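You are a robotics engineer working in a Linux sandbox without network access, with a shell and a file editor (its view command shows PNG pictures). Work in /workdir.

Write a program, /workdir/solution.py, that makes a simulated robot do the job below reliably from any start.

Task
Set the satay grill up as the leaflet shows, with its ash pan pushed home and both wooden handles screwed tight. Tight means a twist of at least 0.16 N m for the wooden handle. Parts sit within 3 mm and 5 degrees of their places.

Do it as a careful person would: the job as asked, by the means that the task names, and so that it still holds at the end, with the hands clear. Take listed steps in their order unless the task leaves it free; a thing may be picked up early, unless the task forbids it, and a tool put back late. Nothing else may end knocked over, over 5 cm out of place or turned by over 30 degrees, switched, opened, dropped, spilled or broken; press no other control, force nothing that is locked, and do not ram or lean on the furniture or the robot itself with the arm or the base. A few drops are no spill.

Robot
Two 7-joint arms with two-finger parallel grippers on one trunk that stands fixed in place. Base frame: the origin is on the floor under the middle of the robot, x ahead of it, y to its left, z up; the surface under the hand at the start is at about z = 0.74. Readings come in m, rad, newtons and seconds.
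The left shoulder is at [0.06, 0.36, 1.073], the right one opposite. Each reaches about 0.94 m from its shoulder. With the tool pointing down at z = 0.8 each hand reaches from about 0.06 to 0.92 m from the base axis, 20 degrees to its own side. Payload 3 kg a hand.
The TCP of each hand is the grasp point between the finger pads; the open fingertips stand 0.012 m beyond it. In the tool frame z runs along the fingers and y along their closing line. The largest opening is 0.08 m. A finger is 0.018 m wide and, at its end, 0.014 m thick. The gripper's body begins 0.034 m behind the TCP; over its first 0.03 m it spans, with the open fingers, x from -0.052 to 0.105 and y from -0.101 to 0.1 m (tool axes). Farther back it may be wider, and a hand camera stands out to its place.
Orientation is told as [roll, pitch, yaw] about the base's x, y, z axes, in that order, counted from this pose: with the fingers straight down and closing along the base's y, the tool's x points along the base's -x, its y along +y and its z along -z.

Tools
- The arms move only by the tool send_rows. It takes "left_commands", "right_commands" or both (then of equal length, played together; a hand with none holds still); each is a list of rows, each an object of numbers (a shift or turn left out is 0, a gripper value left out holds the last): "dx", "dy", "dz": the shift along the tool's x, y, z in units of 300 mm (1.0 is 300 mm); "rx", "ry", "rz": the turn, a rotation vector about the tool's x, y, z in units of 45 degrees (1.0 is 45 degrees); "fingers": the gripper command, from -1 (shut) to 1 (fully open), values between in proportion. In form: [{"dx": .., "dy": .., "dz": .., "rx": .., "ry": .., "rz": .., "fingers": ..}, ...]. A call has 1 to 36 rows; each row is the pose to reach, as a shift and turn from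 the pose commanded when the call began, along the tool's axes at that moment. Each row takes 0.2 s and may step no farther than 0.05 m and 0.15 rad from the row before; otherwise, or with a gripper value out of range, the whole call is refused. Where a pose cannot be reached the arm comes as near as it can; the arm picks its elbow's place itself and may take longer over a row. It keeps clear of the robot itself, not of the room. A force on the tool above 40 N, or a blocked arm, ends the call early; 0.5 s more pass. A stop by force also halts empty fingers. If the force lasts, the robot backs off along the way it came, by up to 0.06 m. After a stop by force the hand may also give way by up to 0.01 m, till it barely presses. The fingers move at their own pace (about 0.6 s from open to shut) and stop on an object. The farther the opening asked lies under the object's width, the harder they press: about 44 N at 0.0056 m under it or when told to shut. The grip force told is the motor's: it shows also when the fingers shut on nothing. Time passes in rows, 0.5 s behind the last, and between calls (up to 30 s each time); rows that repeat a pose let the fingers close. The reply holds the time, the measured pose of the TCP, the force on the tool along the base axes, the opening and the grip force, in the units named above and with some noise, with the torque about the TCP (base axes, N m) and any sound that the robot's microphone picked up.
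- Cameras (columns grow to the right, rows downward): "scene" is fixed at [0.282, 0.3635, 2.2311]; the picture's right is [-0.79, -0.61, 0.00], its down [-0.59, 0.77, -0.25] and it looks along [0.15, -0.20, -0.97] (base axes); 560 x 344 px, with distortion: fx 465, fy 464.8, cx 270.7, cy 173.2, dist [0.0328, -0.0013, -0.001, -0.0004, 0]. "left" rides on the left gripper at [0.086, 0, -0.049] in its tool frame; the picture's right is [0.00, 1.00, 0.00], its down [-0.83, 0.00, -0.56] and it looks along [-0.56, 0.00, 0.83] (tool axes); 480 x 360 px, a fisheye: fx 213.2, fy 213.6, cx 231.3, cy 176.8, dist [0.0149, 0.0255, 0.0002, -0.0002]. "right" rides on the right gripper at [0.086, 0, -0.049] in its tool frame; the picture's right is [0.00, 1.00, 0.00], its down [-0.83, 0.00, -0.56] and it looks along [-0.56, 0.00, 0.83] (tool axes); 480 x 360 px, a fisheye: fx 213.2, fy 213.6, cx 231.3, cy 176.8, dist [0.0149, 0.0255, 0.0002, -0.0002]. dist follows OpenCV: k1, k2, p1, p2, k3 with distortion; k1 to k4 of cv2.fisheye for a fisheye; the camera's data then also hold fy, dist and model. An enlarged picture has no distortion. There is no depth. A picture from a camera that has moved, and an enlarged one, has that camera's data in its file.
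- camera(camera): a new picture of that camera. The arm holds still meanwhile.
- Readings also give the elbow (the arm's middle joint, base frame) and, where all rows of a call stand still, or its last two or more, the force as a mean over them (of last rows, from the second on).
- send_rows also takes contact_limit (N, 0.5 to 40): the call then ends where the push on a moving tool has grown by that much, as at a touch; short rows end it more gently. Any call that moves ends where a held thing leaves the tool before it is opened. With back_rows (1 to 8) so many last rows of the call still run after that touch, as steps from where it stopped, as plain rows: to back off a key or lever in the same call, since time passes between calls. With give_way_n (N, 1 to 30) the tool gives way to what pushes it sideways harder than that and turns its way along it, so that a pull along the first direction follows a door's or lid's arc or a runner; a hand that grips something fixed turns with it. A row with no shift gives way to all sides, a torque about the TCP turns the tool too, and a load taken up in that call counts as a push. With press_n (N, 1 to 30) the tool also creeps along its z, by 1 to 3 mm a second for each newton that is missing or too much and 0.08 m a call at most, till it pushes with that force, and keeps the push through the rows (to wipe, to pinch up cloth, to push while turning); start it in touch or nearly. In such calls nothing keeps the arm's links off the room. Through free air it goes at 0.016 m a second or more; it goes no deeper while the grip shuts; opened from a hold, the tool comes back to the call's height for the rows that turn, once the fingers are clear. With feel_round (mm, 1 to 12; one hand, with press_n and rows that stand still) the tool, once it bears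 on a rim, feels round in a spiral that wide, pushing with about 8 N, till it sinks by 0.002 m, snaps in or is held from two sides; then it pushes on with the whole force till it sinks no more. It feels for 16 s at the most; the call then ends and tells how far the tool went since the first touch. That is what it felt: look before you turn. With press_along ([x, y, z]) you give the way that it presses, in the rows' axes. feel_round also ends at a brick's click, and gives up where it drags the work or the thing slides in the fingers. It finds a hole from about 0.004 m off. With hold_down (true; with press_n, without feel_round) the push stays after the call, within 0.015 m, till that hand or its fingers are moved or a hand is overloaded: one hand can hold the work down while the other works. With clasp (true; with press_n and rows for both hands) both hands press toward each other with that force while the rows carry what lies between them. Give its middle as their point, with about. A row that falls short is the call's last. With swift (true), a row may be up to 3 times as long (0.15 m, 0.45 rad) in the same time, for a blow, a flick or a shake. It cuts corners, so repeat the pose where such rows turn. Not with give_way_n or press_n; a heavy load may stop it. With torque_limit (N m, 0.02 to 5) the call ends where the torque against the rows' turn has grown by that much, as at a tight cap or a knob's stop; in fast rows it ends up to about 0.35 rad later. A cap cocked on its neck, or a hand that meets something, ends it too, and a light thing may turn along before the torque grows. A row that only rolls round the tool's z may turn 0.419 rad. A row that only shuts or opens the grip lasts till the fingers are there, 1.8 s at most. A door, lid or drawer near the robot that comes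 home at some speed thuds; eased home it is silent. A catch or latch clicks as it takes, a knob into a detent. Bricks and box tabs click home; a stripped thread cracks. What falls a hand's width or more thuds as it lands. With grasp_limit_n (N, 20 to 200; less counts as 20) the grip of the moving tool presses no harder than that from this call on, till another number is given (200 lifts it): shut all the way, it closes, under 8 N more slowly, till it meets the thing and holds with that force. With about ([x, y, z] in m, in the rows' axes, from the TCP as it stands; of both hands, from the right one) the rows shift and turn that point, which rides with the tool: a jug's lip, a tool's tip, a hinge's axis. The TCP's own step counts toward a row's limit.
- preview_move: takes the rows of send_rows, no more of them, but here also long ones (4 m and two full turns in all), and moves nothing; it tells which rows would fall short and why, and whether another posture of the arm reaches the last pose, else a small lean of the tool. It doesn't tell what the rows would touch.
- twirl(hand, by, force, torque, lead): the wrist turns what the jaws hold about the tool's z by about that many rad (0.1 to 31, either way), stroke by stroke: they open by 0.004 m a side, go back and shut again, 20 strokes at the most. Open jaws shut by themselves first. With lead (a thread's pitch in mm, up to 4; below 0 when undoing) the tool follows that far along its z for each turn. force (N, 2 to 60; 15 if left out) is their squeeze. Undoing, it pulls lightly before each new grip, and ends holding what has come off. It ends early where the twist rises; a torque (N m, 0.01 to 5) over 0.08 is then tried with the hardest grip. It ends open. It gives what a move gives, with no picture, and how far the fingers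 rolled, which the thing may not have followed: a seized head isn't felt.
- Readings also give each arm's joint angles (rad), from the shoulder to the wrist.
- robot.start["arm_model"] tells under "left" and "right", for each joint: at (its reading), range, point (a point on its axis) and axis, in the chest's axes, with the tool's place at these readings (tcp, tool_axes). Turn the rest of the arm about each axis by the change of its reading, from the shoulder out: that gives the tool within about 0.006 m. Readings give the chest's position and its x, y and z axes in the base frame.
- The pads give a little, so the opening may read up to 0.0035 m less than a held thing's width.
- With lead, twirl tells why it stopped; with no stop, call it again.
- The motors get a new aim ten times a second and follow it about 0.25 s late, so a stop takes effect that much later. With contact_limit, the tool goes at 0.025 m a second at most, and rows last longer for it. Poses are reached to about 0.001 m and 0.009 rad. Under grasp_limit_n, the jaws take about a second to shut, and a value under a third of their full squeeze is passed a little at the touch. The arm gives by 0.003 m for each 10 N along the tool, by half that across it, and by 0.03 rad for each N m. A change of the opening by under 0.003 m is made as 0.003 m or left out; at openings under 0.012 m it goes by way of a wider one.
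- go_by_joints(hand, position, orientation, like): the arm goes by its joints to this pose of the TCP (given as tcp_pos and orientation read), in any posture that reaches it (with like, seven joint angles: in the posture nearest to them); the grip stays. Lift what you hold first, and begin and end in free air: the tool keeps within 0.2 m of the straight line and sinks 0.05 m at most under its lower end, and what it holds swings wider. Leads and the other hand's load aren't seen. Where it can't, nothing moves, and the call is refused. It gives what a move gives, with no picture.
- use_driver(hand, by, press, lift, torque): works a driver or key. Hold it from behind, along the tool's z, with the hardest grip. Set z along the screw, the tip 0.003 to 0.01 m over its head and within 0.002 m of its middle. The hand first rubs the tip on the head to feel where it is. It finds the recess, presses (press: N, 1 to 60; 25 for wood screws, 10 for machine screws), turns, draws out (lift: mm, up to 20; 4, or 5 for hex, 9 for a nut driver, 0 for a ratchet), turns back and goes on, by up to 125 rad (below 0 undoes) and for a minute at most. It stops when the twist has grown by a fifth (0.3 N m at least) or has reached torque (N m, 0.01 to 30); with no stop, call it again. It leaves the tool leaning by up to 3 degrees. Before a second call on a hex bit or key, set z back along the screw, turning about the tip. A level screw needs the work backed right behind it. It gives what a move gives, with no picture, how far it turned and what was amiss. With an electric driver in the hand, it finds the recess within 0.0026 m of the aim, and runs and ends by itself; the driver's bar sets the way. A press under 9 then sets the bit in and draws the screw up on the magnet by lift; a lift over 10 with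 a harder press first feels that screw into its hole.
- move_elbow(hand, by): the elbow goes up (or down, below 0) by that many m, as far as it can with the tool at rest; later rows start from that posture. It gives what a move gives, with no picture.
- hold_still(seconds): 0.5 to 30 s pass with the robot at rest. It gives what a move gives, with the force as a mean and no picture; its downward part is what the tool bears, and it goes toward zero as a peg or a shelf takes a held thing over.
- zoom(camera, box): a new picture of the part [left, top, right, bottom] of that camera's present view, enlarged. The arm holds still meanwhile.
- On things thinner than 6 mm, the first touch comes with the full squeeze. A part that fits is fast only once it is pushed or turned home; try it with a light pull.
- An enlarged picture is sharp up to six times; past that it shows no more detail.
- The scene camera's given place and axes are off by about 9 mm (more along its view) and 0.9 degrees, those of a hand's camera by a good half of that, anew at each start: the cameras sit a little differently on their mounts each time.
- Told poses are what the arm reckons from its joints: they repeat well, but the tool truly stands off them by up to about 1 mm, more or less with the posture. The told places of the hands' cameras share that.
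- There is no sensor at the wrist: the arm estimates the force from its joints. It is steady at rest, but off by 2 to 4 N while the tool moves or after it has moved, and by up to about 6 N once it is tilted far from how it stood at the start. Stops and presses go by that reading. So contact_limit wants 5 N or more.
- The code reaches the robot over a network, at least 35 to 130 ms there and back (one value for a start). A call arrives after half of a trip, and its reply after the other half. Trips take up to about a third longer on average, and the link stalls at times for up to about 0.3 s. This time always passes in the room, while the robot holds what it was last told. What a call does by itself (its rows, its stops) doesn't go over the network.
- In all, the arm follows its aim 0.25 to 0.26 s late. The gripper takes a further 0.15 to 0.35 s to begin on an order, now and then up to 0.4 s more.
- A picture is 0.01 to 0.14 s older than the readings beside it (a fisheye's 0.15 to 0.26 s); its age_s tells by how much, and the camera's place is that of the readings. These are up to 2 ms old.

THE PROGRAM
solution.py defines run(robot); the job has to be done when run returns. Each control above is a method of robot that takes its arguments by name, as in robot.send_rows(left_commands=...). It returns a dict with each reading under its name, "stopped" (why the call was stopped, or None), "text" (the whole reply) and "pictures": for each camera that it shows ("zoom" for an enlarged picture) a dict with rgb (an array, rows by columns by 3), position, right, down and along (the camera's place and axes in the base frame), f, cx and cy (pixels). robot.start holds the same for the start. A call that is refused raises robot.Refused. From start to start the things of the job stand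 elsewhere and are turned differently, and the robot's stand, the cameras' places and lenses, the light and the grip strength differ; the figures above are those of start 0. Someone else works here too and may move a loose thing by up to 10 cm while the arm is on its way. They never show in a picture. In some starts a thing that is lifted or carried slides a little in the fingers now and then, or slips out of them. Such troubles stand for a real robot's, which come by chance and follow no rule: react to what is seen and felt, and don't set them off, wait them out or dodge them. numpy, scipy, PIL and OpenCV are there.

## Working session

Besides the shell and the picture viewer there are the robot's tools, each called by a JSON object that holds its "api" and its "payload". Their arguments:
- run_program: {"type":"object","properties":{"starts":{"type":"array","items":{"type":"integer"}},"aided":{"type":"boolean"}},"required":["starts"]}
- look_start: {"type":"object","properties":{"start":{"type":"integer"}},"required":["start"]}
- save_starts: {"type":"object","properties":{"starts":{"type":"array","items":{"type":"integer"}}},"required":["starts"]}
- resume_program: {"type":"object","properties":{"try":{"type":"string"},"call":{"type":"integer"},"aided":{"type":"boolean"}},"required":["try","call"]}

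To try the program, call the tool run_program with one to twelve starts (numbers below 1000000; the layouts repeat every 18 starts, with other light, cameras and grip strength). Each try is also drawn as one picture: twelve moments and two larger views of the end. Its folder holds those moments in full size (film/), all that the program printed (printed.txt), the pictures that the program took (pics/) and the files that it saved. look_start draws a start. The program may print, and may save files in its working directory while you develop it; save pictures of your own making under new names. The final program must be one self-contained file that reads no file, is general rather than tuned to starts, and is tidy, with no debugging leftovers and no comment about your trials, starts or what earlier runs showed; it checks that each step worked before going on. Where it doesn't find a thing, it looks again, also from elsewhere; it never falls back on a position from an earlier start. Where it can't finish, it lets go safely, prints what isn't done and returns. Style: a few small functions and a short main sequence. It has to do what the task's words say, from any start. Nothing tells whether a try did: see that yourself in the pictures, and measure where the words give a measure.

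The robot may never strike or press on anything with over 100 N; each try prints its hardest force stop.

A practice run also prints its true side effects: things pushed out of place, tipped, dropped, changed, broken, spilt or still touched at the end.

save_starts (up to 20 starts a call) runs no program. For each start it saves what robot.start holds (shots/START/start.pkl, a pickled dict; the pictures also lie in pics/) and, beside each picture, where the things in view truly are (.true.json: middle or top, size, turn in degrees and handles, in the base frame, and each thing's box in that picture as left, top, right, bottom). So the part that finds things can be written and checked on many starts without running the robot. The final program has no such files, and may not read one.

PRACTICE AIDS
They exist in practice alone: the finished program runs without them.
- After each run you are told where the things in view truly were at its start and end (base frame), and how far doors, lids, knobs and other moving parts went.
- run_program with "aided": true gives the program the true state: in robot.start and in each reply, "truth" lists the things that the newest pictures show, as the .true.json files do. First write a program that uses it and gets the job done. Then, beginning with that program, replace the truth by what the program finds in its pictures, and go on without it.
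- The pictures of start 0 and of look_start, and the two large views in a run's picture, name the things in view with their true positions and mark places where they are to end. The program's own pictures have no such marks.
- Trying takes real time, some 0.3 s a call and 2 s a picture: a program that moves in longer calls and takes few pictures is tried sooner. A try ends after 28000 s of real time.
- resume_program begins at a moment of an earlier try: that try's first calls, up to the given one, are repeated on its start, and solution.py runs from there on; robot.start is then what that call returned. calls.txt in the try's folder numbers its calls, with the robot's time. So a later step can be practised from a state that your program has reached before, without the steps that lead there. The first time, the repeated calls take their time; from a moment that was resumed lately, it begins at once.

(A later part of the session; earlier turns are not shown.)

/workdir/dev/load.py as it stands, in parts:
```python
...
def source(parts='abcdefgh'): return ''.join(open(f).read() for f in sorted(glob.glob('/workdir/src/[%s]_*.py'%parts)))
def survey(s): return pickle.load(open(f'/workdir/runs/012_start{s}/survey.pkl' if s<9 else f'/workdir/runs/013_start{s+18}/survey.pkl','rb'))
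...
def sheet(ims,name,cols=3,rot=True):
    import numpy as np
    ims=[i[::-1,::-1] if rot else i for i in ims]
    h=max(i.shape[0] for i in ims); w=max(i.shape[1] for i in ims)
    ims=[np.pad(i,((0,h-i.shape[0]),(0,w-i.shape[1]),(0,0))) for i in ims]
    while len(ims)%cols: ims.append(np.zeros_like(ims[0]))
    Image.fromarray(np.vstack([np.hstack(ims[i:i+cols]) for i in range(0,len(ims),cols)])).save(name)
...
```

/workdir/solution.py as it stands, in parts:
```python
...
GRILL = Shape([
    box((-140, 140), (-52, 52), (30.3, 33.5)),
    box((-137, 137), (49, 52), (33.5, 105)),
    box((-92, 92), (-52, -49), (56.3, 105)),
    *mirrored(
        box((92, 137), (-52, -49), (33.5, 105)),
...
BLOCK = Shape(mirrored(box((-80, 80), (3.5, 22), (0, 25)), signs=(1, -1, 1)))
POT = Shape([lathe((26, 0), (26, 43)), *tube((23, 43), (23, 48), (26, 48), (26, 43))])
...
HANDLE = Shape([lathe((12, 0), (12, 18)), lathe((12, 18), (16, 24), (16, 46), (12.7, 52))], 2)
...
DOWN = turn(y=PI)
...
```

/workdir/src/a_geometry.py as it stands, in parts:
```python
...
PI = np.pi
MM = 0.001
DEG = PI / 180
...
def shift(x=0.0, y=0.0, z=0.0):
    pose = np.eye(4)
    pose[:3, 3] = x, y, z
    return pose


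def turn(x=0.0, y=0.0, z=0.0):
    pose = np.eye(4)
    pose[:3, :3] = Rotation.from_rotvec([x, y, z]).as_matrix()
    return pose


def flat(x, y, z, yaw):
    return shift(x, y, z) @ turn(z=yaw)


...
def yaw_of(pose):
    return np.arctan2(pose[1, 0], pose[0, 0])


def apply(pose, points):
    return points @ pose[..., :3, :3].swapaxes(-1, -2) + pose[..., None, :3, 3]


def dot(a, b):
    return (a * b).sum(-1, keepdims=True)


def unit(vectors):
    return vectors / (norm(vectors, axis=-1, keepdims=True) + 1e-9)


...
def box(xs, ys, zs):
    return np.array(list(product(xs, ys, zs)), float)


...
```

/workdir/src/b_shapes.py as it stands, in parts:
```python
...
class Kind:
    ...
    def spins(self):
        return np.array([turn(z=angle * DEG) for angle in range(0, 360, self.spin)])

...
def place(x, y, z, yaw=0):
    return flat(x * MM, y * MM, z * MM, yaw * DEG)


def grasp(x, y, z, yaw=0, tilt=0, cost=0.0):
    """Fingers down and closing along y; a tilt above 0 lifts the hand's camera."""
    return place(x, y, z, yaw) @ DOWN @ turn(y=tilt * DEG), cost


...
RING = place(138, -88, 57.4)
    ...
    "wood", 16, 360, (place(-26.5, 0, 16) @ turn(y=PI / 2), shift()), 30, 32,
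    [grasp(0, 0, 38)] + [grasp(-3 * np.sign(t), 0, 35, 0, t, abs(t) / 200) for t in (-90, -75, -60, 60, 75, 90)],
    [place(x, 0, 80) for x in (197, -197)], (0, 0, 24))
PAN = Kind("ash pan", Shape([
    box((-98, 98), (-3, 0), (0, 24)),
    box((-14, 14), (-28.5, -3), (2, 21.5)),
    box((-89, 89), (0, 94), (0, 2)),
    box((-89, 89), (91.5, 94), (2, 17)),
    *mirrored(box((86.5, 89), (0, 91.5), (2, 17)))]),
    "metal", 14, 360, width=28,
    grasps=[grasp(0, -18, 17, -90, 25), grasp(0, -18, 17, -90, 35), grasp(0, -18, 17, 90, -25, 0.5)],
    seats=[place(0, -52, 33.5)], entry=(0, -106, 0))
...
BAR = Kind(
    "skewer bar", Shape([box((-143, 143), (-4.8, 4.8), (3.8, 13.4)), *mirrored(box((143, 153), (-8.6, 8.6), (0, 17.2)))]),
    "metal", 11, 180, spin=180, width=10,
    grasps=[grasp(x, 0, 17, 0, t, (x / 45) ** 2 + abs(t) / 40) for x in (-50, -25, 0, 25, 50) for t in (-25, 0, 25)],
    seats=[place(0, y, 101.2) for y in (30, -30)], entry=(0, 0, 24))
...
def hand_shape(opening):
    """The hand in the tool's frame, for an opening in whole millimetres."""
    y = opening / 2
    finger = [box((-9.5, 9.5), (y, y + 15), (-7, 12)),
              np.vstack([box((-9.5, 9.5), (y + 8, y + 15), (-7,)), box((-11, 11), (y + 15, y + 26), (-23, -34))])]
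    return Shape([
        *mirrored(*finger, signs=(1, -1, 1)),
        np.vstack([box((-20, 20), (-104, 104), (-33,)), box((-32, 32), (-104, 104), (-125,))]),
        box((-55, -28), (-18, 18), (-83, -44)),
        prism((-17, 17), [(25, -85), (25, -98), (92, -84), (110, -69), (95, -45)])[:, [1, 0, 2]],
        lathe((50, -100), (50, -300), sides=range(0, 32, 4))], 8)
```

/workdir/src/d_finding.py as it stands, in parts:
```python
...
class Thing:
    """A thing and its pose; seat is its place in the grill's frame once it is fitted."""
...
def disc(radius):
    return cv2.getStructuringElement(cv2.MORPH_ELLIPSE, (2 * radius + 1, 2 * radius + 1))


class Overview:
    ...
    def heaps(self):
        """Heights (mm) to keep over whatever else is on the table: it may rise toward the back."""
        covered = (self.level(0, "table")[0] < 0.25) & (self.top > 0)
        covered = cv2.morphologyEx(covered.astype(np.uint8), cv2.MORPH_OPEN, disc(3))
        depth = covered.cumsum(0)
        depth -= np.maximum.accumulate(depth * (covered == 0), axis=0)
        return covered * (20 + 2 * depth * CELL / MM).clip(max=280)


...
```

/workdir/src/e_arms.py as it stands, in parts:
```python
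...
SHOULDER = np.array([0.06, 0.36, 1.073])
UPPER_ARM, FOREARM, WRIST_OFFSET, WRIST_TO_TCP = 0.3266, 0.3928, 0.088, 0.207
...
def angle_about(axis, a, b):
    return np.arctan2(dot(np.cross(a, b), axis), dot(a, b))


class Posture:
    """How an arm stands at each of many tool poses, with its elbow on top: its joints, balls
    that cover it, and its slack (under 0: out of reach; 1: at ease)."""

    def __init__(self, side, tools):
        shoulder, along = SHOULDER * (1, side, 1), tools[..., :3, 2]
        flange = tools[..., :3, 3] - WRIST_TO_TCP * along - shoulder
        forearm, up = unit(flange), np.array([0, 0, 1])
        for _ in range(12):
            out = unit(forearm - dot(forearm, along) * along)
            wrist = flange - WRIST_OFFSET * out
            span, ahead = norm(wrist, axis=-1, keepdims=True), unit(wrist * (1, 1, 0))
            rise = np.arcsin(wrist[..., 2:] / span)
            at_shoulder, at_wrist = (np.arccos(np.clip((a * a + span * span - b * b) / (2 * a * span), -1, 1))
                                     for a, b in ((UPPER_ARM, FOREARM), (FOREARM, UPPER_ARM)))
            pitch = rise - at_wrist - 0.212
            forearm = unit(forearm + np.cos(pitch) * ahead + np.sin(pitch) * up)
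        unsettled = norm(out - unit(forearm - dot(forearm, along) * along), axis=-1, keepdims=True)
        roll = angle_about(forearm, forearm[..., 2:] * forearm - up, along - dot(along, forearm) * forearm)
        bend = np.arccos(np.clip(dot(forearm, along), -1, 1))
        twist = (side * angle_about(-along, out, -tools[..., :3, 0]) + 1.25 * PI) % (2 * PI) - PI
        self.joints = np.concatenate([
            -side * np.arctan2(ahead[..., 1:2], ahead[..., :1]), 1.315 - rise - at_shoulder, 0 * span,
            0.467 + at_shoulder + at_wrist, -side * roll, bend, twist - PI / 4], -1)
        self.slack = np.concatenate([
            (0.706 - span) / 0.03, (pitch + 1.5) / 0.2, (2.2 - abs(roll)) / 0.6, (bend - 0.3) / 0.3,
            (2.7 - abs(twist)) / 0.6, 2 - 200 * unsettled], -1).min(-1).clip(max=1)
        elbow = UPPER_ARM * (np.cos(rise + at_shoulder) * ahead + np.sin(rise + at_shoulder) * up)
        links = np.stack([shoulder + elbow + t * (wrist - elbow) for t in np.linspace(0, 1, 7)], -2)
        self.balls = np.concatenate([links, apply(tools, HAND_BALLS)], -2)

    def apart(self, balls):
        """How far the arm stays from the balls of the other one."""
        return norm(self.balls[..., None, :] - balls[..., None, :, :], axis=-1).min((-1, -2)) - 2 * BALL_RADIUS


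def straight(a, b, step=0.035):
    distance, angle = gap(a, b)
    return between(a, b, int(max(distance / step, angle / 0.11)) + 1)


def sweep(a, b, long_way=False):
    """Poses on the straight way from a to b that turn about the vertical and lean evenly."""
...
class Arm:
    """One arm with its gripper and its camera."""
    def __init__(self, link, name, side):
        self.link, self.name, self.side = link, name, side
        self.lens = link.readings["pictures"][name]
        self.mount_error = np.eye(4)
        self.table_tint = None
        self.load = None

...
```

```bash
cd /workdir && cat > src/f_planning.py <<'E'


# ---------------------------------------------------------------- planning

MARGINS = (2, 5, 9, 14)
CROWDING = np.array([np.inf, 3, 1, 0.3, 0])
HOVER = shift(z=0.06)
RELAY_COST = 5


class Relief:
    """The heights of things on a millimetre grid, grown by several margins."""

    def __init__(self, things, heaps):
        heights = np.zeros(3 * np.array(heaps.shape), np.uint16)
        solids = [apply(thing.pose, solid) for thing in things for solid in thing.kind.shape.solids]
        for solid in sorted(solids, key=lambda solid: solid[:, 2].max()):
            corners = ((solid[:, :2] - CORNER) / MM).round().astype(np.int32)[:, ::-1]
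            cv2.fillConvexPoly(heights, cv2.convexHull(corners), round((solid[:, 2].max() - TABLE) / MM))
        heights = np.maximum(heights, heaps.astype(np.uint16).repeat(3, 0).repeat(3, 1))
        self.floors = []
        for margin, more in zip(MARGINS, np.diff(MARGINS, prepend=0)):
            heights = cv2.dilate(heights, disc(more))
            self.floors.append(np.where(heights > 0, heights + margin, 3))

    def crowding(self, cloud, poses, over=0.0):
        """How much speaks against each pose of the points; without end where they would touch."""
        poses = (shift(*-CORNER, over - TABLE) @ np.asarray(poses) / MM).astype(np.float32)
        result = np.zeros(len(poses))
        for i, pose in enumerate(poses):
            x, y, z = pose[:3, :3] @ cloud.T.astype(np.float32) + pose[:3, 3:]
            cells = np.ravel_multi_index((x.astype(int), y.astype(int)), self.floors[0].shape, mode="clip")
            result[i] = CROWDING[sum((z >= floor.take(cells)).all() for floor in self.floors)]
        return result


def raised(pose, height):
    return shift(z=max(0, height - pose[2, 3])) @ pose


def find_way(arm, start, target, relief, cloud, other):
    """The lowest way for the hand and its load that keeps clear of all and of the other arm."""
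    for height, long_way in product(np.arange(TABLE + 0.06, TABLE + 0.32, 0.025), (False, True)):
        a, b = raised(start, height), raised(target, height)
        across = [a, *sweep(a, b, long_way)]
        if relief.crowding(cloud, [a, b]).max() > 0.3:
            continue
        path = [*straight(start, a), *across, b, *straight(b, target)]
        posture = arm.posture(path)
        smooth = abs(np.diff(posture.joints, axis=0)).max() < 0.6
        if (smooth and posture.slack[1:].min() > min(0, posture.slack[0]) and posture.apart(other).min() > 0.01
                and relief.crowding(cloud, across).max() <= 0.3):
            return path
    return None


@dataclass
class Move:
    """One hand takes a thing from one pose to another, which may be its seat."""
    arm: Arm
    grasp: np.ndarray
    start: np.ndarray
    end: np.ndarray
    seat: np.ndarray = None


class World:
    """What is known of the table, and what the arms can do there."""

    def __init__(self, arms):
        self.arms, self.things, self.heaps, self.top = arms, [], None, None

    def all(self, kind):
        return [thing for thing in self.things if thing.kind is kind]

    @property
    def grill(self):
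        return self.all(GRILL)[0]

    def loose(self, kind):
        return [thing for thing in self.all(kind) if thing.seat is None]

    def free_seats(self, kind):
        taken = [thing.seat for thing in self.all(kind)]
        return [seat for seat in kind.seats if not any(seat is other for other in taken)]

    def whole_grill(self):
        return [thing for thing in self.things if thing.kind is GRILL or thing.seat is not None]

    def put_grill(self, pose):
        change = pose @ inv(self.grill.pose)
        for thing in self.whole_grill():
            thing.pose = change @ thing.pose

    def others(self, *things):
        return [thing for thing in self.things if thing not in things]

    def relief(self, *without):
        return Relief(self.others(*without), self.heaps)

    def other_arm(self, arm):
        return self.arms[arm is self.arms[0]]

    def strain(self, arm, tools):
        """How much speaks against each pose for the arm; without end where it is out of reach."""
        posture = arm.posture(tools)
        fine = (posture.slack > 0.1) & (posture.apart(self.other_arm(arm).parked_balls) > 0.03)
        return np.where(fine, 3 * (1 - posture.slack) ** 2, np.inf)

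    def holds(self, kind, poses, relief, approach=HOVER):
        """What speaks against holding a thing, by arm, pose, spin and grasp; and the tool's poses."""
        grasps, costs = map(np.array, zip(*kind.grasps))
        tools = np.array(poses)[:, None, None] @ kind.spins[:, None] @ grasps
        hand = hand_shape(round(kind.opening / MM))
        worth = apply(tools, np.vstack(hand.solids))[..., 2].min(-1) > TABLE + 3 * MM
        total = np.full((2, *worth.shape), np.inf)
        for side, arm in zip(total, self.arms):
            side[worth] = np.maximum(self.strain(arm, tools[worth]), self.strain(arm, approach @ tools[worth]))
        worth = np.isfinite(total).any(0)
        total[:, worth] += relief.crowding(hand.cloud, tools[worth])
        return total + costs

    def seat_holds(self, kind, seat, relief):
        entry = self.grill.pose @ place(*kind.entry) @ inv(self.grill.pose)
        costs = self.holds(kind, [self.grill.pose @ seat], relief, entry)
        if kind is HANDLE:
            costs[..., 1:] = np.inf
        return costs

    def on_table(self, cloud, poses):
        cells = ((apply(np.asarray(poses), cloud[::10])[..., :2] - CORNER) / CELL).astype(int)
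        inner = cv2.erode(self.top, disc(5))
        return inner.take(np.ravel_multi_index(cells.T, inner.shape, mode="clip")).all(0)

    def spots(self, kind, relief):
        """Free places where a thing can be put down for a while."""
        turned = [turn(z=yaw * DEG) @ rest for rest in kind.rests
                  for yaw in range(0, kind.period if kind.spin > 30 or rest[2, 2] < 0.5 else 1, 30)]
        poses = np.array([shift(x, y, TABLE) @ pose for x in np.arange(0.4, 0.85, 0.05)
                          for y in np.arange(-0.5, 0.6, 0.05) for pose in turned]).reshape(-1, 4, 4)
        poses = poses[self.on_table(kind.shape.cloud, poses)]
        poses = list(poses[relief.crowding(kind.shape.cloud, poses, 4 * MM) == 0])
        return poses + [self.grill.pose @ RING] * (kind is HANDLE and bool(self.free_seats(POT)))

    def workable(self, thing, relief, starts, ends, poses, seats):
        """The best pair of holds between which there is a way, as a move with its cost."""
        kind = thing.kind
        total = starts[:, :, :, None, :] + ends[:, :, None, :, :]
        order = np.argsort(total, axis=None)[:40]
        for a, p, first, last, g in zip(*np.unravel_index(order[np.isfinite(total.flat[order])], total.shape)):
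            arm, hold = self.arms[a], kind.grasps[g][0]
            move = Move(arm, hold, thing.pose @ kind.spins[first], poses[p] @ kind.spins[last], seats[p])
            cloud = np.vstack([hand_shape(round(kind.width)).cloud, apply(inv(hold), kind.shape.cloud)])
            if find_way(arm, HOVER @ move.start @ hold, self.entry(kind, move) @ hold, relief, cloud,
                        self.other_arm(arm).parked_balls):
                return total[a, p, first, last, g], move
        return np.inf, None

    def entry(self, kind, move):
        """The pose from which the thing goes straight to the move's end."""
        if move.seat is None:
            return shift(z=0.03) @ move.end
        return self.grill.pose @ place(*kind.entry) @ inv(self.grill.pose) @ move.end

    def next_move(self, thing, relays=True):
        """The move that takes a thing to a seat, or else to a spot on its way there."""
        kind, relief, seats = thing.kind, self.relief(thing), self.free_seats(thing.kind)
        starts = self.holds(kind, [thing.pose], relief)
        ends = np.concatenate([self.seat_holds(kind, seat, relief) for seat in seats], 1)
        direct = self.workable(thing, relief, starts, ends, [self.grill.pose @ seat for seat in seats], seats)
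        spots = self.spots(kind, relief) if relays and direct[0] > 2 * RELAY_COST and np.isfinite(starts).any() else []
        if not spots:
            return direct
        stops, onward = self.holds(kind, spots, relief), ends.min((1, 2), keepdims=True)
        for _ in range(2):
            rest = (stops + onward).min((0, 2, 3), keepdims=True) + RELAY_COST
            onward = np.minimum(onward, (stops + rest).min((1, 2), keepdims=True))
        detour = norm(np.array(spots)[:, :2, 3] - self.grill.pose[:2, 3], axis=1)[:, None, None]
        relayed = self.workable(thing, relief, starts, stops + rest + detour, spots, [None] * len(spots))
        return min(direct, relayed, key=lambda found: found[0])
E
python - <<'E'
p='/workdir/src/e_arms.py'; s=open(p).read()
s=s.replace('''        self.lens = link.readings["pictures"][name]
''','''        self.parked = flat(0.4, 0.05 + side * 0.5, 1.08, -side * 0.95) @ DOWN @ turn(y=-0.35)
        self.parked_balls = self.posture(self.parked).balls
''')
open(p,'w').write(s)
E
cat >> dev/load.py <<'E'
def world_of(s):
    W=World([Arm(None,'left',1),Arm(None,'right',-1)]); d=pickle.load(open(f'/workdir/dev/world{s}.pkl','rb'))
    K={k.name:k for k in LEAFLET_ORDER+[GRILL,BLOCK]}
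    W.things=[Thing(K[n],p) for n,p in d['things']]; W.heaps=d['heaps']; W.top=d['top']; return W
def draw_world(W,label=''):
    R=W.relief(); h=R.floors[0][::3,::3].astype(float); im=cv2.applyColorMap((np.sqrt(h/280)*255).clip(0,255).astype(np.uint8),cv2.COLORMAP_TURBO)[...,::-1].copy(); im[W.top==0]=40
    im=im[::-1,::-1][20:300,40:580].copy(); cv2.putText(im,str(label),(5,25),0,0.8,(255,255,255),2); return im
E
cat > /tmp/t8.py <<'E'
exec(open('/workdir/dev/load.py').read()); exec(source('abcdef'))
ims=[]
for s in map(int,sys.argv[1:]):
    W=world_of(s); ims.append(draw_world(W,s)); out=[]; t0=time.time()
    if abs(yaw_of(W.grill.pose)+PI/2)>1: continue
    for kind in LEAFLET_ORDER:
        for n in range(6):
            if not W.loose(kind): break
            c,m,t=min([(*W.next_move(t),t) for t in W.loose(kind)],key=lambda x:x[0])
            if m is None:
                out.append(kind.name.split()[-1]+' FAIL'); t.seat=W.free_seats(kind)[0]; t.pose=W.grill.pose@t.seat; continue
            g=[i for i,x in enumerate(kind.grasps) if x[0] is m.grasp][0]
            out.append('%s %s%d %.1f%s'%(kind.name.split()[-1],m.arm.name[0],g,c,'' if m.seat is not None else '->%s'%m.end[:3,3].round(2)))
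            t.pose,t.seat=m.end,m.seat
    print(s,' | '.join(out),round(time.time()-t0),flush=True)
sheet(ims,'pics/w%s.png'%sys.argv[1],3,False)
E
export OMP_NUM_THREADS=1 OPENBLAS_NUM_THREADS=1; python /tmp/t8.py 0 1 2 3 4 5 6 7 8 > /tmp/o1 & python /tmp/t8.py 9 10 11 12 13 14 15 16 17 > /tmp/o2; wait; cat /tmp/o1 /tmp/o2
```

```text
0 handle FAIL | handle FAIL | pan FAIL | grate l0 0.7 | log l5 10.8->[0.55 0.1  0.74] | log r4 3.0 | log l5 11.2->[0.8  0.4  0.74] | log l4 3.0 | bar FAIL | bar FAIL | shield l7 1.1 | pot l1 1.2 | lid l0 2.0 4
1 handle FAIL | handle FAIL | pan FAIL | grate l1 3.3 | log r4 3.0 | log r4 9.0->[0.55 0.05 0.74] | log l4 3.8 | bar FAIL | bar FAIL | shield l7 1.8 | pot r1 2.4 | lid r2 3.0 2
2 handle FAIL | handle FAIL | pan FAIL | grate l1 2.3 | log l1 7.6 | log FAIL | bar FAIL | bar FAIL | shield FAIL | pot l1 1.1 | lid r0 1.4 2
3 handle FAIL | handle FAIL | pan FAIL | grate l0 2.0 | log r4 3.0 | log r4 8.6->[0.6  0.1  0.74] | log l4 3.5 | bar FAIL | bar FAIL | shield l3 6.3 | pot l1 1.0 | lid r2 3.0 2
4 handle FAIL | handle FAIL | pan FAIL | grate l0 0.0 | log l4 5.0 | log l5 11.6->[0.7  0.4  0.74] | log l4 4.0 | bar FAIL | bar FAIL | shield l8 5.7 | pot l1 1.1 | lid r0 2.2 2
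5 handle FAIL | handle FAIL | pan FAIL | grate l1 3.0 | log FAIL | log FAIL | bar FAIL | bar FAIL | shield FAIL | pot l0 2.0 | lid r0 1.0 3
6 handle FAIL | handle FAIL | pan FAIL | grate l0 1.4 | log r4 3.3 | log r4 9.0->[0.55 0.05 0.74] | log l4 3.8 | bar FAIL | bar FAIL | shield l4 2.9 | pot l1 1.0 | lid r2 3.0 2
9 handle FAIL | handle FAIL | pan FAIL | grate l1 3.8 | log r4 3.3 | log r4 4.4 | bar FAIL | bar FAIL | shield l8 4.0 | pot l1 1.4 | lid l0 1.0 2
12 handle FAIL | handle FAIL | pan FAIL | grate l0 1.4 | log l5 10.2->[0.75 0.55 0.74] | log l4 3.0 | log l5 10.7->[0.75 0.55 0.74] | log l4 3.0 | bar FAIL | bar FAIL | shield l7 1.9 | pot l1 1.8 | lid r0 2.6 4
13 handle FAIL | handle FAIL | pan FAIL | grate l0 0.8 | log r1 6.7 | log l5 9.8->[0.75 0.4  0.74] | log l4 3.0 | bar FAIL | bar FAIL | shield l7 1.9 | pot l1 1.0 | lid r2 3.0 2
14 handle FAIL | handle FAIL | pan FAIL | grate l0 1.8 | log r4 3.0 | log r1 8.0 | bar FAIL | bar FAIL | shield l7 1.9 | pot l1 1.0 | lid r2 3.0 1
15 handle FAIL | handle FAIL | pan FAIL | grate l0 1.8 | log r4 6.6 | log l5 10.1->[0.8  0.4  0.74] | log l4 3.0 | bar FAIL | bar FAIL | shield l4 2.2 | pot l1 1.1 | lid r2 3.0 2
16 handle FAIL | handle FAIL | pan FAIL | grate l1 3.1 | log r4 3.0 | log r4 3.4 | bar FAIL | bar FAIL | shield l7 1.0 | pot r1 1.7 | lid r2 3.0 1
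17 handle FAIL | handle FAIL | pan FAIL | grate l1 2.8 | log r0 13.6->[0.4  0.2  0.74] | log r4 3.0 | log l3 11.6->[0.7  0.45 0.74] | log l4 3.2 | bar FAIL | bar FAIL | shield l7 2.1 | pot r1 1.0 | lid r2 3.0 3
```

```bash
cd /workdir && sed -i 's/grasp(-3 \* np.sign(t)/grasp(3 * np.sign(t)/' src/b_shapes.py && cat > /tmp/t9.py <<'E'
exec(open('/workdir/dev/load.py').read()); exec(source('abcdef'))
np.set_printoptions(suppress=True,linewidth=200,precision=1)
W=world_of(6)
for k in (HANDLE,PAN,BAR):
    t=W.loose(k)[0]; R=W.relief(t)
    print(k.name,W.holds(k,[t.pose],R).min(2)[:,0]); print(W.seat_holds(k,k.seats[0],R).min(2)[:,0])
    if k is HANDLE: print(W.holds(k,[W.grill.pose@RING],R).min(2)[:,0])
    print(W.next_move(t)[0])
E
python /tmp/t9.py
```

```text
wooden handle [[inf inf inf inf inf inf inf]
 [inf 1.4 0.4 0.3 0.3 0.4 1.4]]
[[inf inf inf inf inf inf inf]
 [ 0. inf inf inf inf inf inf]]
[[0.3 inf inf inf 1.3 2.3 inf]
 [0.3 inf inf inf 1.3 1.4 3.6]]
6.047420514000439
ash pan [[inf inf inf]
 [inf inf inf]]
[[inf inf inf]
 [4.7 4.2 inf]]
inf
skewer bar [[inf 4.2 inf inf 3.5 inf inf inf inf inf 3.5 inf inf 4.2 inf]
 [inf inf inf inf inf inf inf inf inf inf inf inf inf inf inf]]
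[[inf inf inf inf inf inf inf inf inf inf inf inf inf inf inf]
 [inf inf inf inf inf inf inf inf inf inf inf inf inf inf inf]]
inf
```

View /workdir/pics/w9.png

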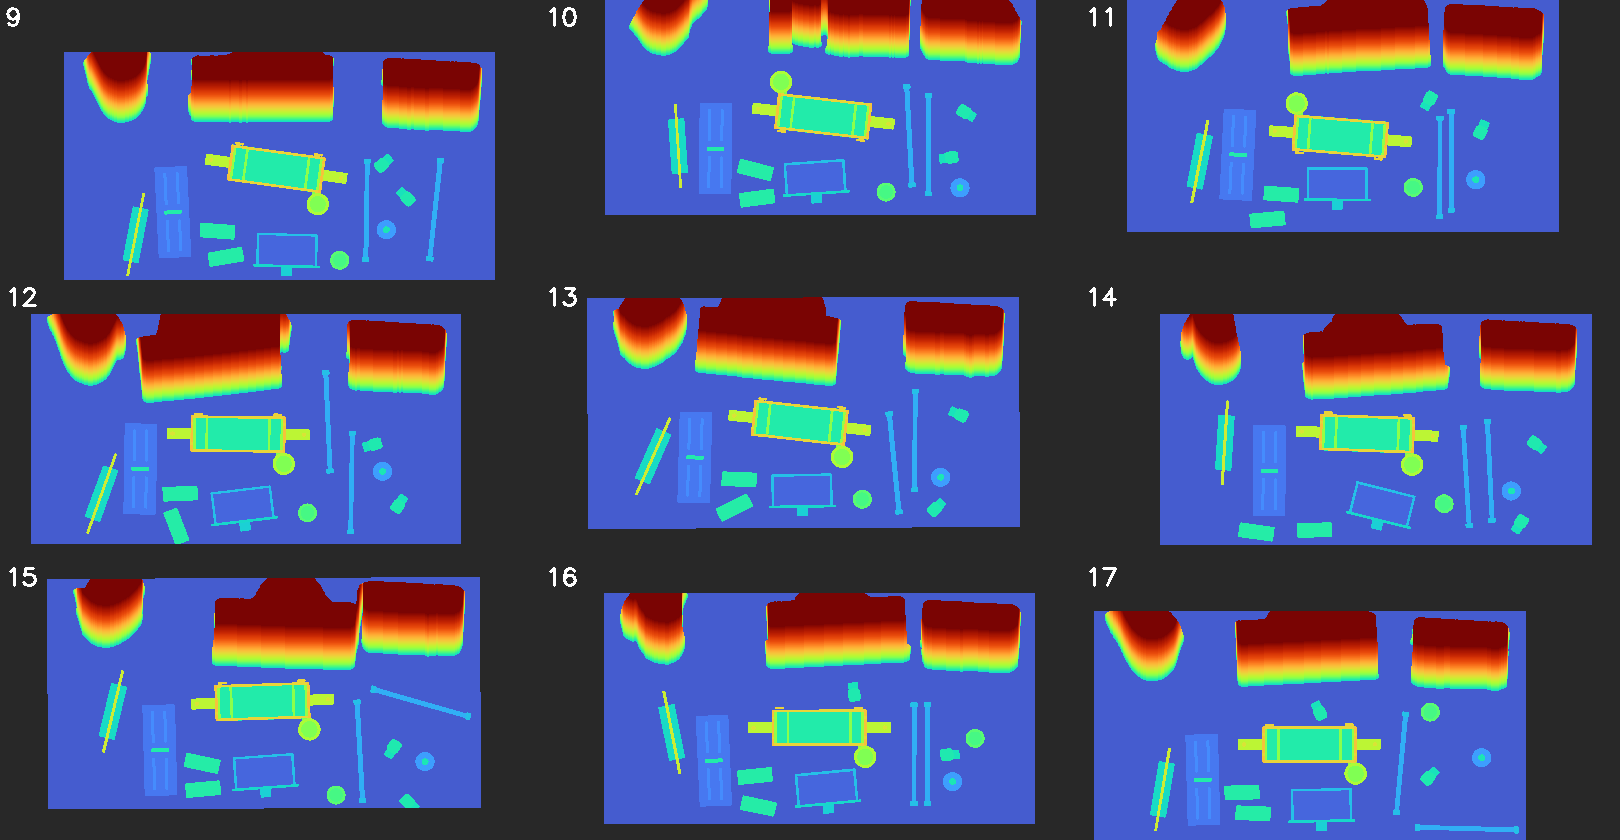

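```bash
cd /workdir && python - <<'E'
p='src/b_shapes.py'; s=open(p).read()
s=s.replace("[grasp(0, -18, 17, -90, 25), grasp(0, -18, 17, -90, 35), grasp(0, -18, 17, 90, -25, 0.5)]","[grasp(0, -19, 19, 90, -28), grasp(0, -19, 19, -90, 28)]")
s=s.replace("grasp(x, 0, 17, 0, t, (x / 45) ** 2 + abs(t) / 40) for x in (-50, -25, 0, 25, 50) for t in (-25, 0, 25)]","grasp(x, 0, 19.5 + abs(t) / 8, 0, t, (x / 45) ** 2 + abs(t) / 15) for x in (-50, -25, 0, 25, 50) for t in (-20, 0, 20)]")
s=s.replace("box((-20, 20), (-104, 104), (-33,))","box((-20, 20), (-101, 101), (-34,))")
open(p,'w').write(s)
p='src/d_finding.py'; s=open(p).read()
s=s.replace("""cv2.MORPH_OPEN, disc(3))
""","""cv2.MORPH_OPEN, disc(3))
        covered = cv2.morphologyEx(covered, cv2.MORPH_CLOSE, disc(14))
""")
open(p,'w').write(s)
E
cat > /tmp/t9.py <<'E'
exec(open('/workdir/dev/load.py').read()); exec(source('abcdef'))
np.set_printoptions(suppress=True,linewidth=200,precision=1)
W=world_of(6)
for k in (PAN,BAR):
  for t in W.loose(k):
    R=W.relief(t)
    print(k.name,t.pose[:2,3]*100,W.holds(k,[t.pose],R)[:,0].reshape(-1,len(k.grasps))); print(W.seat_holds(k,k.seats[0],R).min(2)[:,0])
    print(W.next_move(t)[0])
for a in W.arms:
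    T=np.array([flat(0.585,-0.216,0.76,y*DEG)@DOWN for y in range(-180,180,30)]); P=a.posture(T); print(P.slack,P.joints[:,6],P.apart(W.other_arm(a).parked_balls)*100)
E
python /tmp/t9.py
```

```text
ash pan [45.1  3.6] [[inf inf]
 [inf  2.]]
[[inf inf]
 [5.3 4.5]]
6.432151131808473
skewer bar [ 58.5 -21.5] [[inf 2.2 inf inf 1.4 inf 2.3 inf inf inf inf inf inf inf inf]
 [inf inf inf inf inf inf inf inf 2.3 inf 1.4 inf inf 2.2 inf]
 [inf inf 3.6 inf inf inf inf inf inf inf inf inf inf inf inf]
 [inf inf inf inf inf inf inf inf inf inf inf inf 3.6 inf inf]]
[[5.6 4.2 5.6 4.6 3.3 4.7 4.3 3.  5.  4.6 3.3 5.1 5.6 4.3 5.9]
 [5.6 4.2 inf 4.6 3.9 inf 4.3 inf inf 4.7 inf inf 6.7 inf 7.7]]
4.756396818643342
skewer bar [ 60.7 -28.2] [[inf inf inf inf inf inf inf inf inf inf inf inf inf inf inf]
 [inf inf inf inf inf inf inf inf inf inf inf inf inf inf inf]
 [inf inf 2.6 inf 2.6 1.6 inf 1.5 1.3 inf 1.2 1.9 inf 2.  5.6]
 [6.  2.  inf 2.4 1.2 inf 1.8 1.5 inf 2.1 2.6 inf 3.  inf inf]]
[[5.6 4.2 5.6 4.6 3.3 4.7 4.3 3.  5.  4.6 3.3 5.1 5.6 4.3 5.9]
 [5.6 4.2 inf 4.6 3.9 inf 4.3 inf inf 4.7 inf inf 6.7 inf 7.7]]
4.515918079905082
[ 0.2  0.2  0.2  0.2  0.2  0.2  0.2  0.2  0.1 -0.7  0.2  0.2] [-2.3 -1.8 -1.3 -0.7 -0.2  0.3  0.8  1.4  1.9 -3.9 -3.4 -2.8] [23.3 23.3 23.3 23.3 23.3 23.3 23.3 23.3 23.3 23.3 23.3 23.3]
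[ 0.2  0.1 -0.7  0.1  0.2  0.2  0.2  0.2  0.2  0.2  0.2  0.2] [-2.9 -3.4 -3.9  1.8  1.3  0.8  0.3 -0.3 -0.8 -1.3 -1.8 -2.4] [56.7 56.7 56.7 56.7 56.7 56.7 56.7 56.7 56.7 56.7 56.7 56.7]
```

```bash
cd /workdir && cat dev/t_ik.py; python - <<'E'
import pickle,numpy as np
np.set_printoptions(suppress=True,precision=4,linewidth=200)
S=pickle.load(open('shots/0/start.pkl','rb'))
m=S['arm_model']; print(m.keys() if hasattr(m,'keys') else m)
for h in('left','right'):
    print(h,{k:v for k,v in m[h].items() if k!='joints'})
    for j in m[h].get('joints',[]): print(j)
E
```

```text
exec(open('/workdir/dev/load.py').read()); t=time.time(); exec(source('abce')); print(time.time()-t)
print(CAMERA.round(3), len(hand_shape(40).cloud), len(GRILL.cloud),len(GRILL.points))
class R: pass
for s in range(4):
    r=R(); r.start=pickle.load(open(f'/workdir/shots/{s}/start.pkl','rb')); L=Link(r)
    for n,sd in (('left',1),('right',-1)):
        a=Arm(L,n,sd); P=a.posture([a.pose]); print(P.joints.round(2),a.reading('joint angles'),P.slack, (twist_of(inv(a.pose@CAMERA)@camera_pose(a.lens))*1000).round(1))
# check against the arm model
def fk(m,q):
    T=np.eye(4)
    for i in range(7):
        p=np.array(m['point'][i]); T=T@shift(*p)@turn(*(np.array(m['axis'][i])*(q[i]-m['at'][i])))@shift(*-p)
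    M=shift(*m['tcp']); M[:3,:3]=np.array(m['tool_axes']).T; return shift(z=1.073)@T@M
rng=np.random.default_rng(0)
for n,sd in (('left',1),('right',-1)):
    T=np.array([flat(rng.uniform(.4,.9),sd*rng.uniform(-.2,.6),rng.uniform(.76,1.1),rng.uniform(-PI,PI))@DOWN@turn(y=rng.uniform(-1.2,1.2)) for _ in range(2000)])
    t=time.time(); P=Posture(sd,T); print(time.time()-t,(P.slack>0).mean())
    E=np.array([gap(fk(r.start['arm_model'][n],q),M) for q,M,s in zip(P.joints,T,P.slack) if s>0]); print(E.max(0),E.mean(0))
    for q,M,s in zip(P.joints,T,P.slack):
        if s>0 and gap(fk(r.start['arm_model'][n],q),M)[0]>0.01: print(q,M.round(2),s)
dict_keys(['left', 'right'])
left {'at': [0.08622, -0.12811, 0.05585, 2.12337, 0.00768, 1.14616, 0.13945], 'range': [[-2.86234, 2.86234], [-1.72788, 1.72788], [-2.86234, 2.86234], [0.10472, 3.03687], [-2.86234, 2.86234], [-0.57596, 3.12414], [-3.64774, 2.07694]], 'point': [[0.06, 0.36, 0.0], [0.06, 0.36, 0.0], [0.0198, 0.3635, 0.3134], [0.1008, 0.3519, 0.3239], [0.4809, 0.2983, 0.2409], [0.4809, 0.2983, 0.2409], [0.5681, 0.2862, 0.1339]], 'axis': [[0.0, 0.0, -1.0], [0.0861, 0.9963, 0.0], [0.1273, -0.011, -0.9918], [0.1411, 0.99, 0.0071], [-0.9025, 0.1256, 0.412], [0.1379, 0.9904, 0.0001], [-0.0001, -0.0001, 1.0]], 'slides': [False, False, False, False, False, False, False], 'tcp': [0.5681, 0.2862, 0.0339], 'tool_axes': [[-1.0, -0.0011, -0.0001], [-0.0011, 1.0, 0.0001], [0.0001, 0.0001, -1.0]]}
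right {'at': [0.22951, 0.06056, 0.0857, 2.0162, -0.00576, 1.06448, 0.318], 'range': [[-2.86234, 2.86234], [-1.72788, 1.72788], [-2.86234, 2.86234], [0.10472, 3.03687], [-2.86234, 2.86234], [-0.57596, 3.12414], [-3.64774, 2.07694]], 'point': [[0.06, -0.36, 0.0], [0.06, -0.36, 0.0], [0.0786, -0.3556, 0.3154], [0.1569, -0.3301, 0.3104], [0.5141, -0.2131, 0.1966], [0.5141, -0.2131, 0.1966], [0.5978, -0.1855, 0.0896]], 'axis': [[0.0, 0.0, 1.0], [-0.2276, 0.9738, 0.0], [0.0589, 0.0138, 0.9982], [-0.3099, 0.9508, 0.0052], [0.831, 0.2735, -0.4844], [-0.3125, 0.9499, 0.0001], [0.0005, 0.0003, -1.0]], 'slides': [False, False, False, False, False, False, False], 'tcp': [0.5978, -0.1855, -0.0104], 'tool_axes': [[-1.0, 0.0001, -0.0005], [0.0001, 1.0, 0.0003], [0.0005, 0.0003, -1.0]]}
```

```bash
cd /workdir && python - <<'E'
p='src/e_arms.py'; s=open(p).read()
a=s.index('class Posture:'); b=s.index('        elbow = UPPER_ARM')
s=s[:a]+'''class Posture:
    """About how an arm stands at each of many tool poses, with its elbow on top: its joints,
    balls that cover it, and its slack (under 0: out of reach; 1: at ease)."""

    def __init__(self, side, tools):
        shoulder, along, up = SHOULDER * (1, side, 1), tools[..., :3, 2], np.array([0, 0, 1])
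        wrist = flange = tools[..., :3, 3] - WRIST_TO_TCP * along - shoulder
        for _ in range(5):
            span, ahead = norm(wrist, axis=-1, keepdims=True), unit(wrist * (1, 1, 0))
            rise = np.arcsin(wrist[..., 2:] / span)
            at_shoulder, at_wrist = (np.arccos(np.clip((a * a + span * span - b * b) / (2 * a * span), -1, 1))
                                     for a, b in ((UPPER_ARM, FOREARM), (FOREARM, UPPER_ARM)))
            pitch, across = rise - at_wrist - 0.212, np.cross(up, ahead)
            forearm = np.cos(pitch) * ahead + np.sin(pitch) * up
            hinge = np.cross(forearm, along) + 0.8 * (across - dot(across, along) * along)
            out = np.cross(along, unit(hinge))
            wrist = flange - WRIST_OFFSET * out
        roll, bend = angle_about(forearm, across, hinge), angle_about(unit(hinge), forearm, along)
        twist = (side * angle_about(-along, out, -tools[..., :3, 0]) + 1.25 * PI) % (2 * PI) - PI
        self.joints = np.concatenate([
            -side * np.arctan2(ahead[..., 1:2], ahead[..., :1]), 1.315 - rise - at_shoulder, 0 * span,
            0.467 + at_shoulder + at_wrist, -side * roll, bend, twist - PI / 4], -1)
        self.slack = np.concatenate([
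            (0.706 - span) / 0.03, (2.2 - abs(roll)) / 0.6, (bend + 0.45) / 0.3, (2.75 - abs(twist)) / 0.5,
            (norm(hinge, axis=-1, keepdims=True) - 0.3) / 0.3], -1).min(-1).clip(max=1)
'''+s[b:]
open(p,'w').write(s)
E
cat > /tmp/t10.py <<'E'
exec(open('/workdir/dev/load.py').read()); exec(source('abcdef'))
np.set_printoptions(suppress=True,linewidth=200,precision=2)
for v in survey(3):
    if 'q' in v: P=Posture(1 if v['hand']=='left' else -1,v['tool']); print(v['hand'][0],P.joints,np.array(v['q']),round(float(P.slack),2))
E
python /tmp/t10.py; export OMP_NUM_THREADS=1 OPENBLAS_NUM_THREADS=1; python /tmp/t8.py 0 1 2 3 4 5 6 7 8 > /tmp/o1 & python /tmp/t8.py 9 10 11 12 13 14 15 16 17 > /tmp/o2; wait; cat /tmp/o1 /tmp/o2
```

```text
l [-0.67 -0.49  0.    2.56  0.35  1.12 -1.72] [-0.03 -0.59 -0.57  2.57  0.05  1.05 -1.5 ] 1.0
l [-0.41 -0.21  0.    2.28  0.    1.07 -0.41] [-0.17 -0.21 -0.22  2.28 -0.05  1.07 -0.37] 1.0
l [-0.14  0.41  0.    1.56  0.    1.17 -1.7 ] [-0.09  0.41 -0.06  1.56  0.03  1.17 -1.72] 1.0
l [ 0.38  0.59  0.    1.32 -0.    1.23 -2.76] [ 0.16  0.62  0.31  1.32 -0.19  1.24 -2.66] 1.0
l [0.63 0.49 0.   1.49 0.   1.17 1.59] [ 0.82  0.5  -0.24  1.49  0.13  1.17  1.52] 0.75
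l [ 0.43 -0.1   0.    2.24 -0.    1.    0.42] [ 0.68 -0.1  -0.25  2.24 -0.03  1.    0.45] 1.0
r [-0.44 -0.68  0.    2.72  0.35  1.07 -1.48] [ 0.19 -0.8  -0.56  2.73 -0.07  1.   -1.16] 1.0
r [-0.29 -0.27  0.    2.34  0.    1.07 -0.29] [ 0.01 -0.28 -0.28  2.34 -0.08  1.07 -0.22] 1.0
r [-0.04  0.4   0.    1.58 -0.    1.16 -1.61] [ 0.08  0.4  -0.15  1.58  0.06  1.17 -1.64] 1.0
r [ 0.46  0.69  0.    1.17 -0.01  1.28 -2.69] [ 0.33  0.7   0.2   1.16 -0.14  1.29 -2.62] 0.99
r [0.7  0.63 0.   1.26 0.   1.25 1.66] [ 0.98  0.67 -0.41  1.25  0.27  1.27  1.53] 0.61
r [ 0.53 -0.02  0.    2.15 -0.    1.01  0.53] [ 0.93 -0.02 -0.4   2.15 -0.01  1.01  0.53] 1.0
r [ 0.53 -0.02  0.    2.15 -0.    1.01  0.53] [ 0.93 -0.02 -0.4   2.15 -0.01  1.01  0.54] 1.0
0 handle r4 7.7->[ 0.7  -0.25  0.74] | handle r0 0.0 | handle r2 9.3->[ 0.63 -0.04  0.8 ] | handle l0 0.3 | pan r1 3.0 | grate l0 0.3 | log l4 3.3 | log l4 4.0 | bar r4 3.6 | bar FAIL | shield l7 1.0 | pot l1 1.0 | lid r0 1.0 4
1 handle r1 11.8->[ 0.48 -0.1   0.76] | handle l4 5.9->[ 0.45 -0.1   0.74] | handle r0 0.0 | handle FAIL | pan r1 3.0 | grate l1 3.3 | log l4 3.0 | log l4 3.0 | bar r10 3.6 | bar l13 6.5 | shield l7 1.0 | pot r1 1.0 | lid r0 1.0 3
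2 handle r3 8.5->[0.72 0.03 0.8 ] | handle l0 1.7 | handle FAIL | pan l1 3.0 | grate l0 2.1 | log l4 5.1 | log FAIL | bar r7 8.2->[0.6  0.1  0.74] | bar l7 3.0 | bar FAIL | shield FAIL | pot l1 1.0 | lid r0 1.0 5
3 handle r6 8.3->[ 0.65 -0.13  0.8 ] | handle r0 0.3 | handle FAIL | pan r1 3.0 | grate l0 0.0 | log l4 3.0 | log r4 3.0 | bar r7 3.0 | bar l4 4.1 | shield l6 4.5 | pot r1 1.0 | lid r0 1.0 2
4 handle l4 7.1->[0.5  0.5  0.74] | handle l0 0.0 | handle r5 8.3->[ 0.69 -0.01  0.8 ] | handle r0 1.4 | pan r1 3.0 | grate l0 0.0 | log l4 3.0 | log l4 4.0 | bar l4 4.6 | bar l3 6.3 | shield l8 5.6 | pot r1 1.0 | lid r0 1.0 3
5 handle r5 7.2->[ 0.72 -0.09  0.8 ] | handle r0 0.3 | handle FAIL | pan l0 3.0 | grate l1 3.0 | log FAIL | log FAIL | bar r3 7.6 | bar FAIL | shield FAIL | pot r1 1.0 | lid r0 1.0 6
6 handle r4 6.0->[ 0.75 -0.35  0.74] | handle r0 0.0 | handle r6 7.5->[ 0.61 -0.08  0.8 ] | handle l0 0.3 | pan r1 3.0 | grate l0 0.0 | log l4 3.3 | log l4 3.0 | bar r7 3.0 | bar l4 4.8 | shield l7 1.5 | pot r1 1.0 | lid r0 1.0 4
9 handle r5 7.2->[ 0.56 -0.06  0.8 ] | handle r0 0.3 | handle r4 9.1->[ 0.4  -0.3   0.74] | handle l0 0.0 | pan r1 3.0 | grate l0 0.2 | log l4 3.3 | log l4 3.0 | bar r7 3.0 | bar l7 3.3 | shield l7 1.0 | pot l1 1.0 | lid r0 1.0 5
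12 handle r4 6.0->[ 0.55 -0.2   0.74] | handle l0 0.0 | handle l4 6.1->[ 0.55 -0.2   0.74] | handle r0 0.0 | pan r1 3.0 | grate l0 0.0 | log l4 3.0 | log l4 3.0 | bar l7 3.0 | bar r1 8.8 | shield l7 1.0 | pot r1 1.0 | lid r0 1.0 5
13 handle r4 5.9->[ 0.75 -0.2   0.74] | handle r0 0.0 | handle l4 6.4->[0.5  0.5  0.74] | handle l0 0.0 | pan r1 3.0 | grate l0 0.0 | log l4 3.0 | log l4 3.0 | bar l4 3.6 | bar r4 5.5 | shield l7 1.9 | pot r1 1.0 | lid r0 1.0 4
14 handle r4 5.9->[ 0.65 -0.3   0.74] | handle r0 0.0 | handle r2 8.9->[ 0.61 -0.11  0.8 ] | handle l0 0.3 | pan r1 3.0 | grate l0 0.0 | log l4 3.0 | log l4 3.0 | bar r7 3.0 | bar r4 3.6 | shield l7 1.9 | pot r1 1.0 | lid r0 1.0 4
15 handle r4 6.2->[ 0.65 -0.15  0.74] | handle r0 0.0 | handle l4 6.9->[0.55 0.5  0.74] | handle l0 0.0 | pan r1 3.0 | grate l0 0.0 | log l4 4.0 | log l4 3.0 | bar l7 3.5 | bar r4 5.3 | shield l4 2.2 | pot l1 1.0 | lid r0 1.0 4
16 handle r6 7.8->[ 0.58 -0.09  0.8 ] | handle r0 0.3 | handle FAIL | pan l0 3.0 | grate l0 0.2 | log l4 3.0 | log l4 3.0 | bar r7 3.3 | bar r7 3.3 | shield l7 1.0 | pot r1 1.0 | lid r0 1.0 2
17 handle l5 7.2->[0.53 0.06 0.8 ] | handle r0 0.3 | handle FAIL | pan r1 3.0 | grate l0 0.0 | log l7 7.3 | log l4 3.0 | bar l7 3.0 | bar l7 6.0 | shield l7 1.0 | pot r1 1.0 | lid r0 1.0 2
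```

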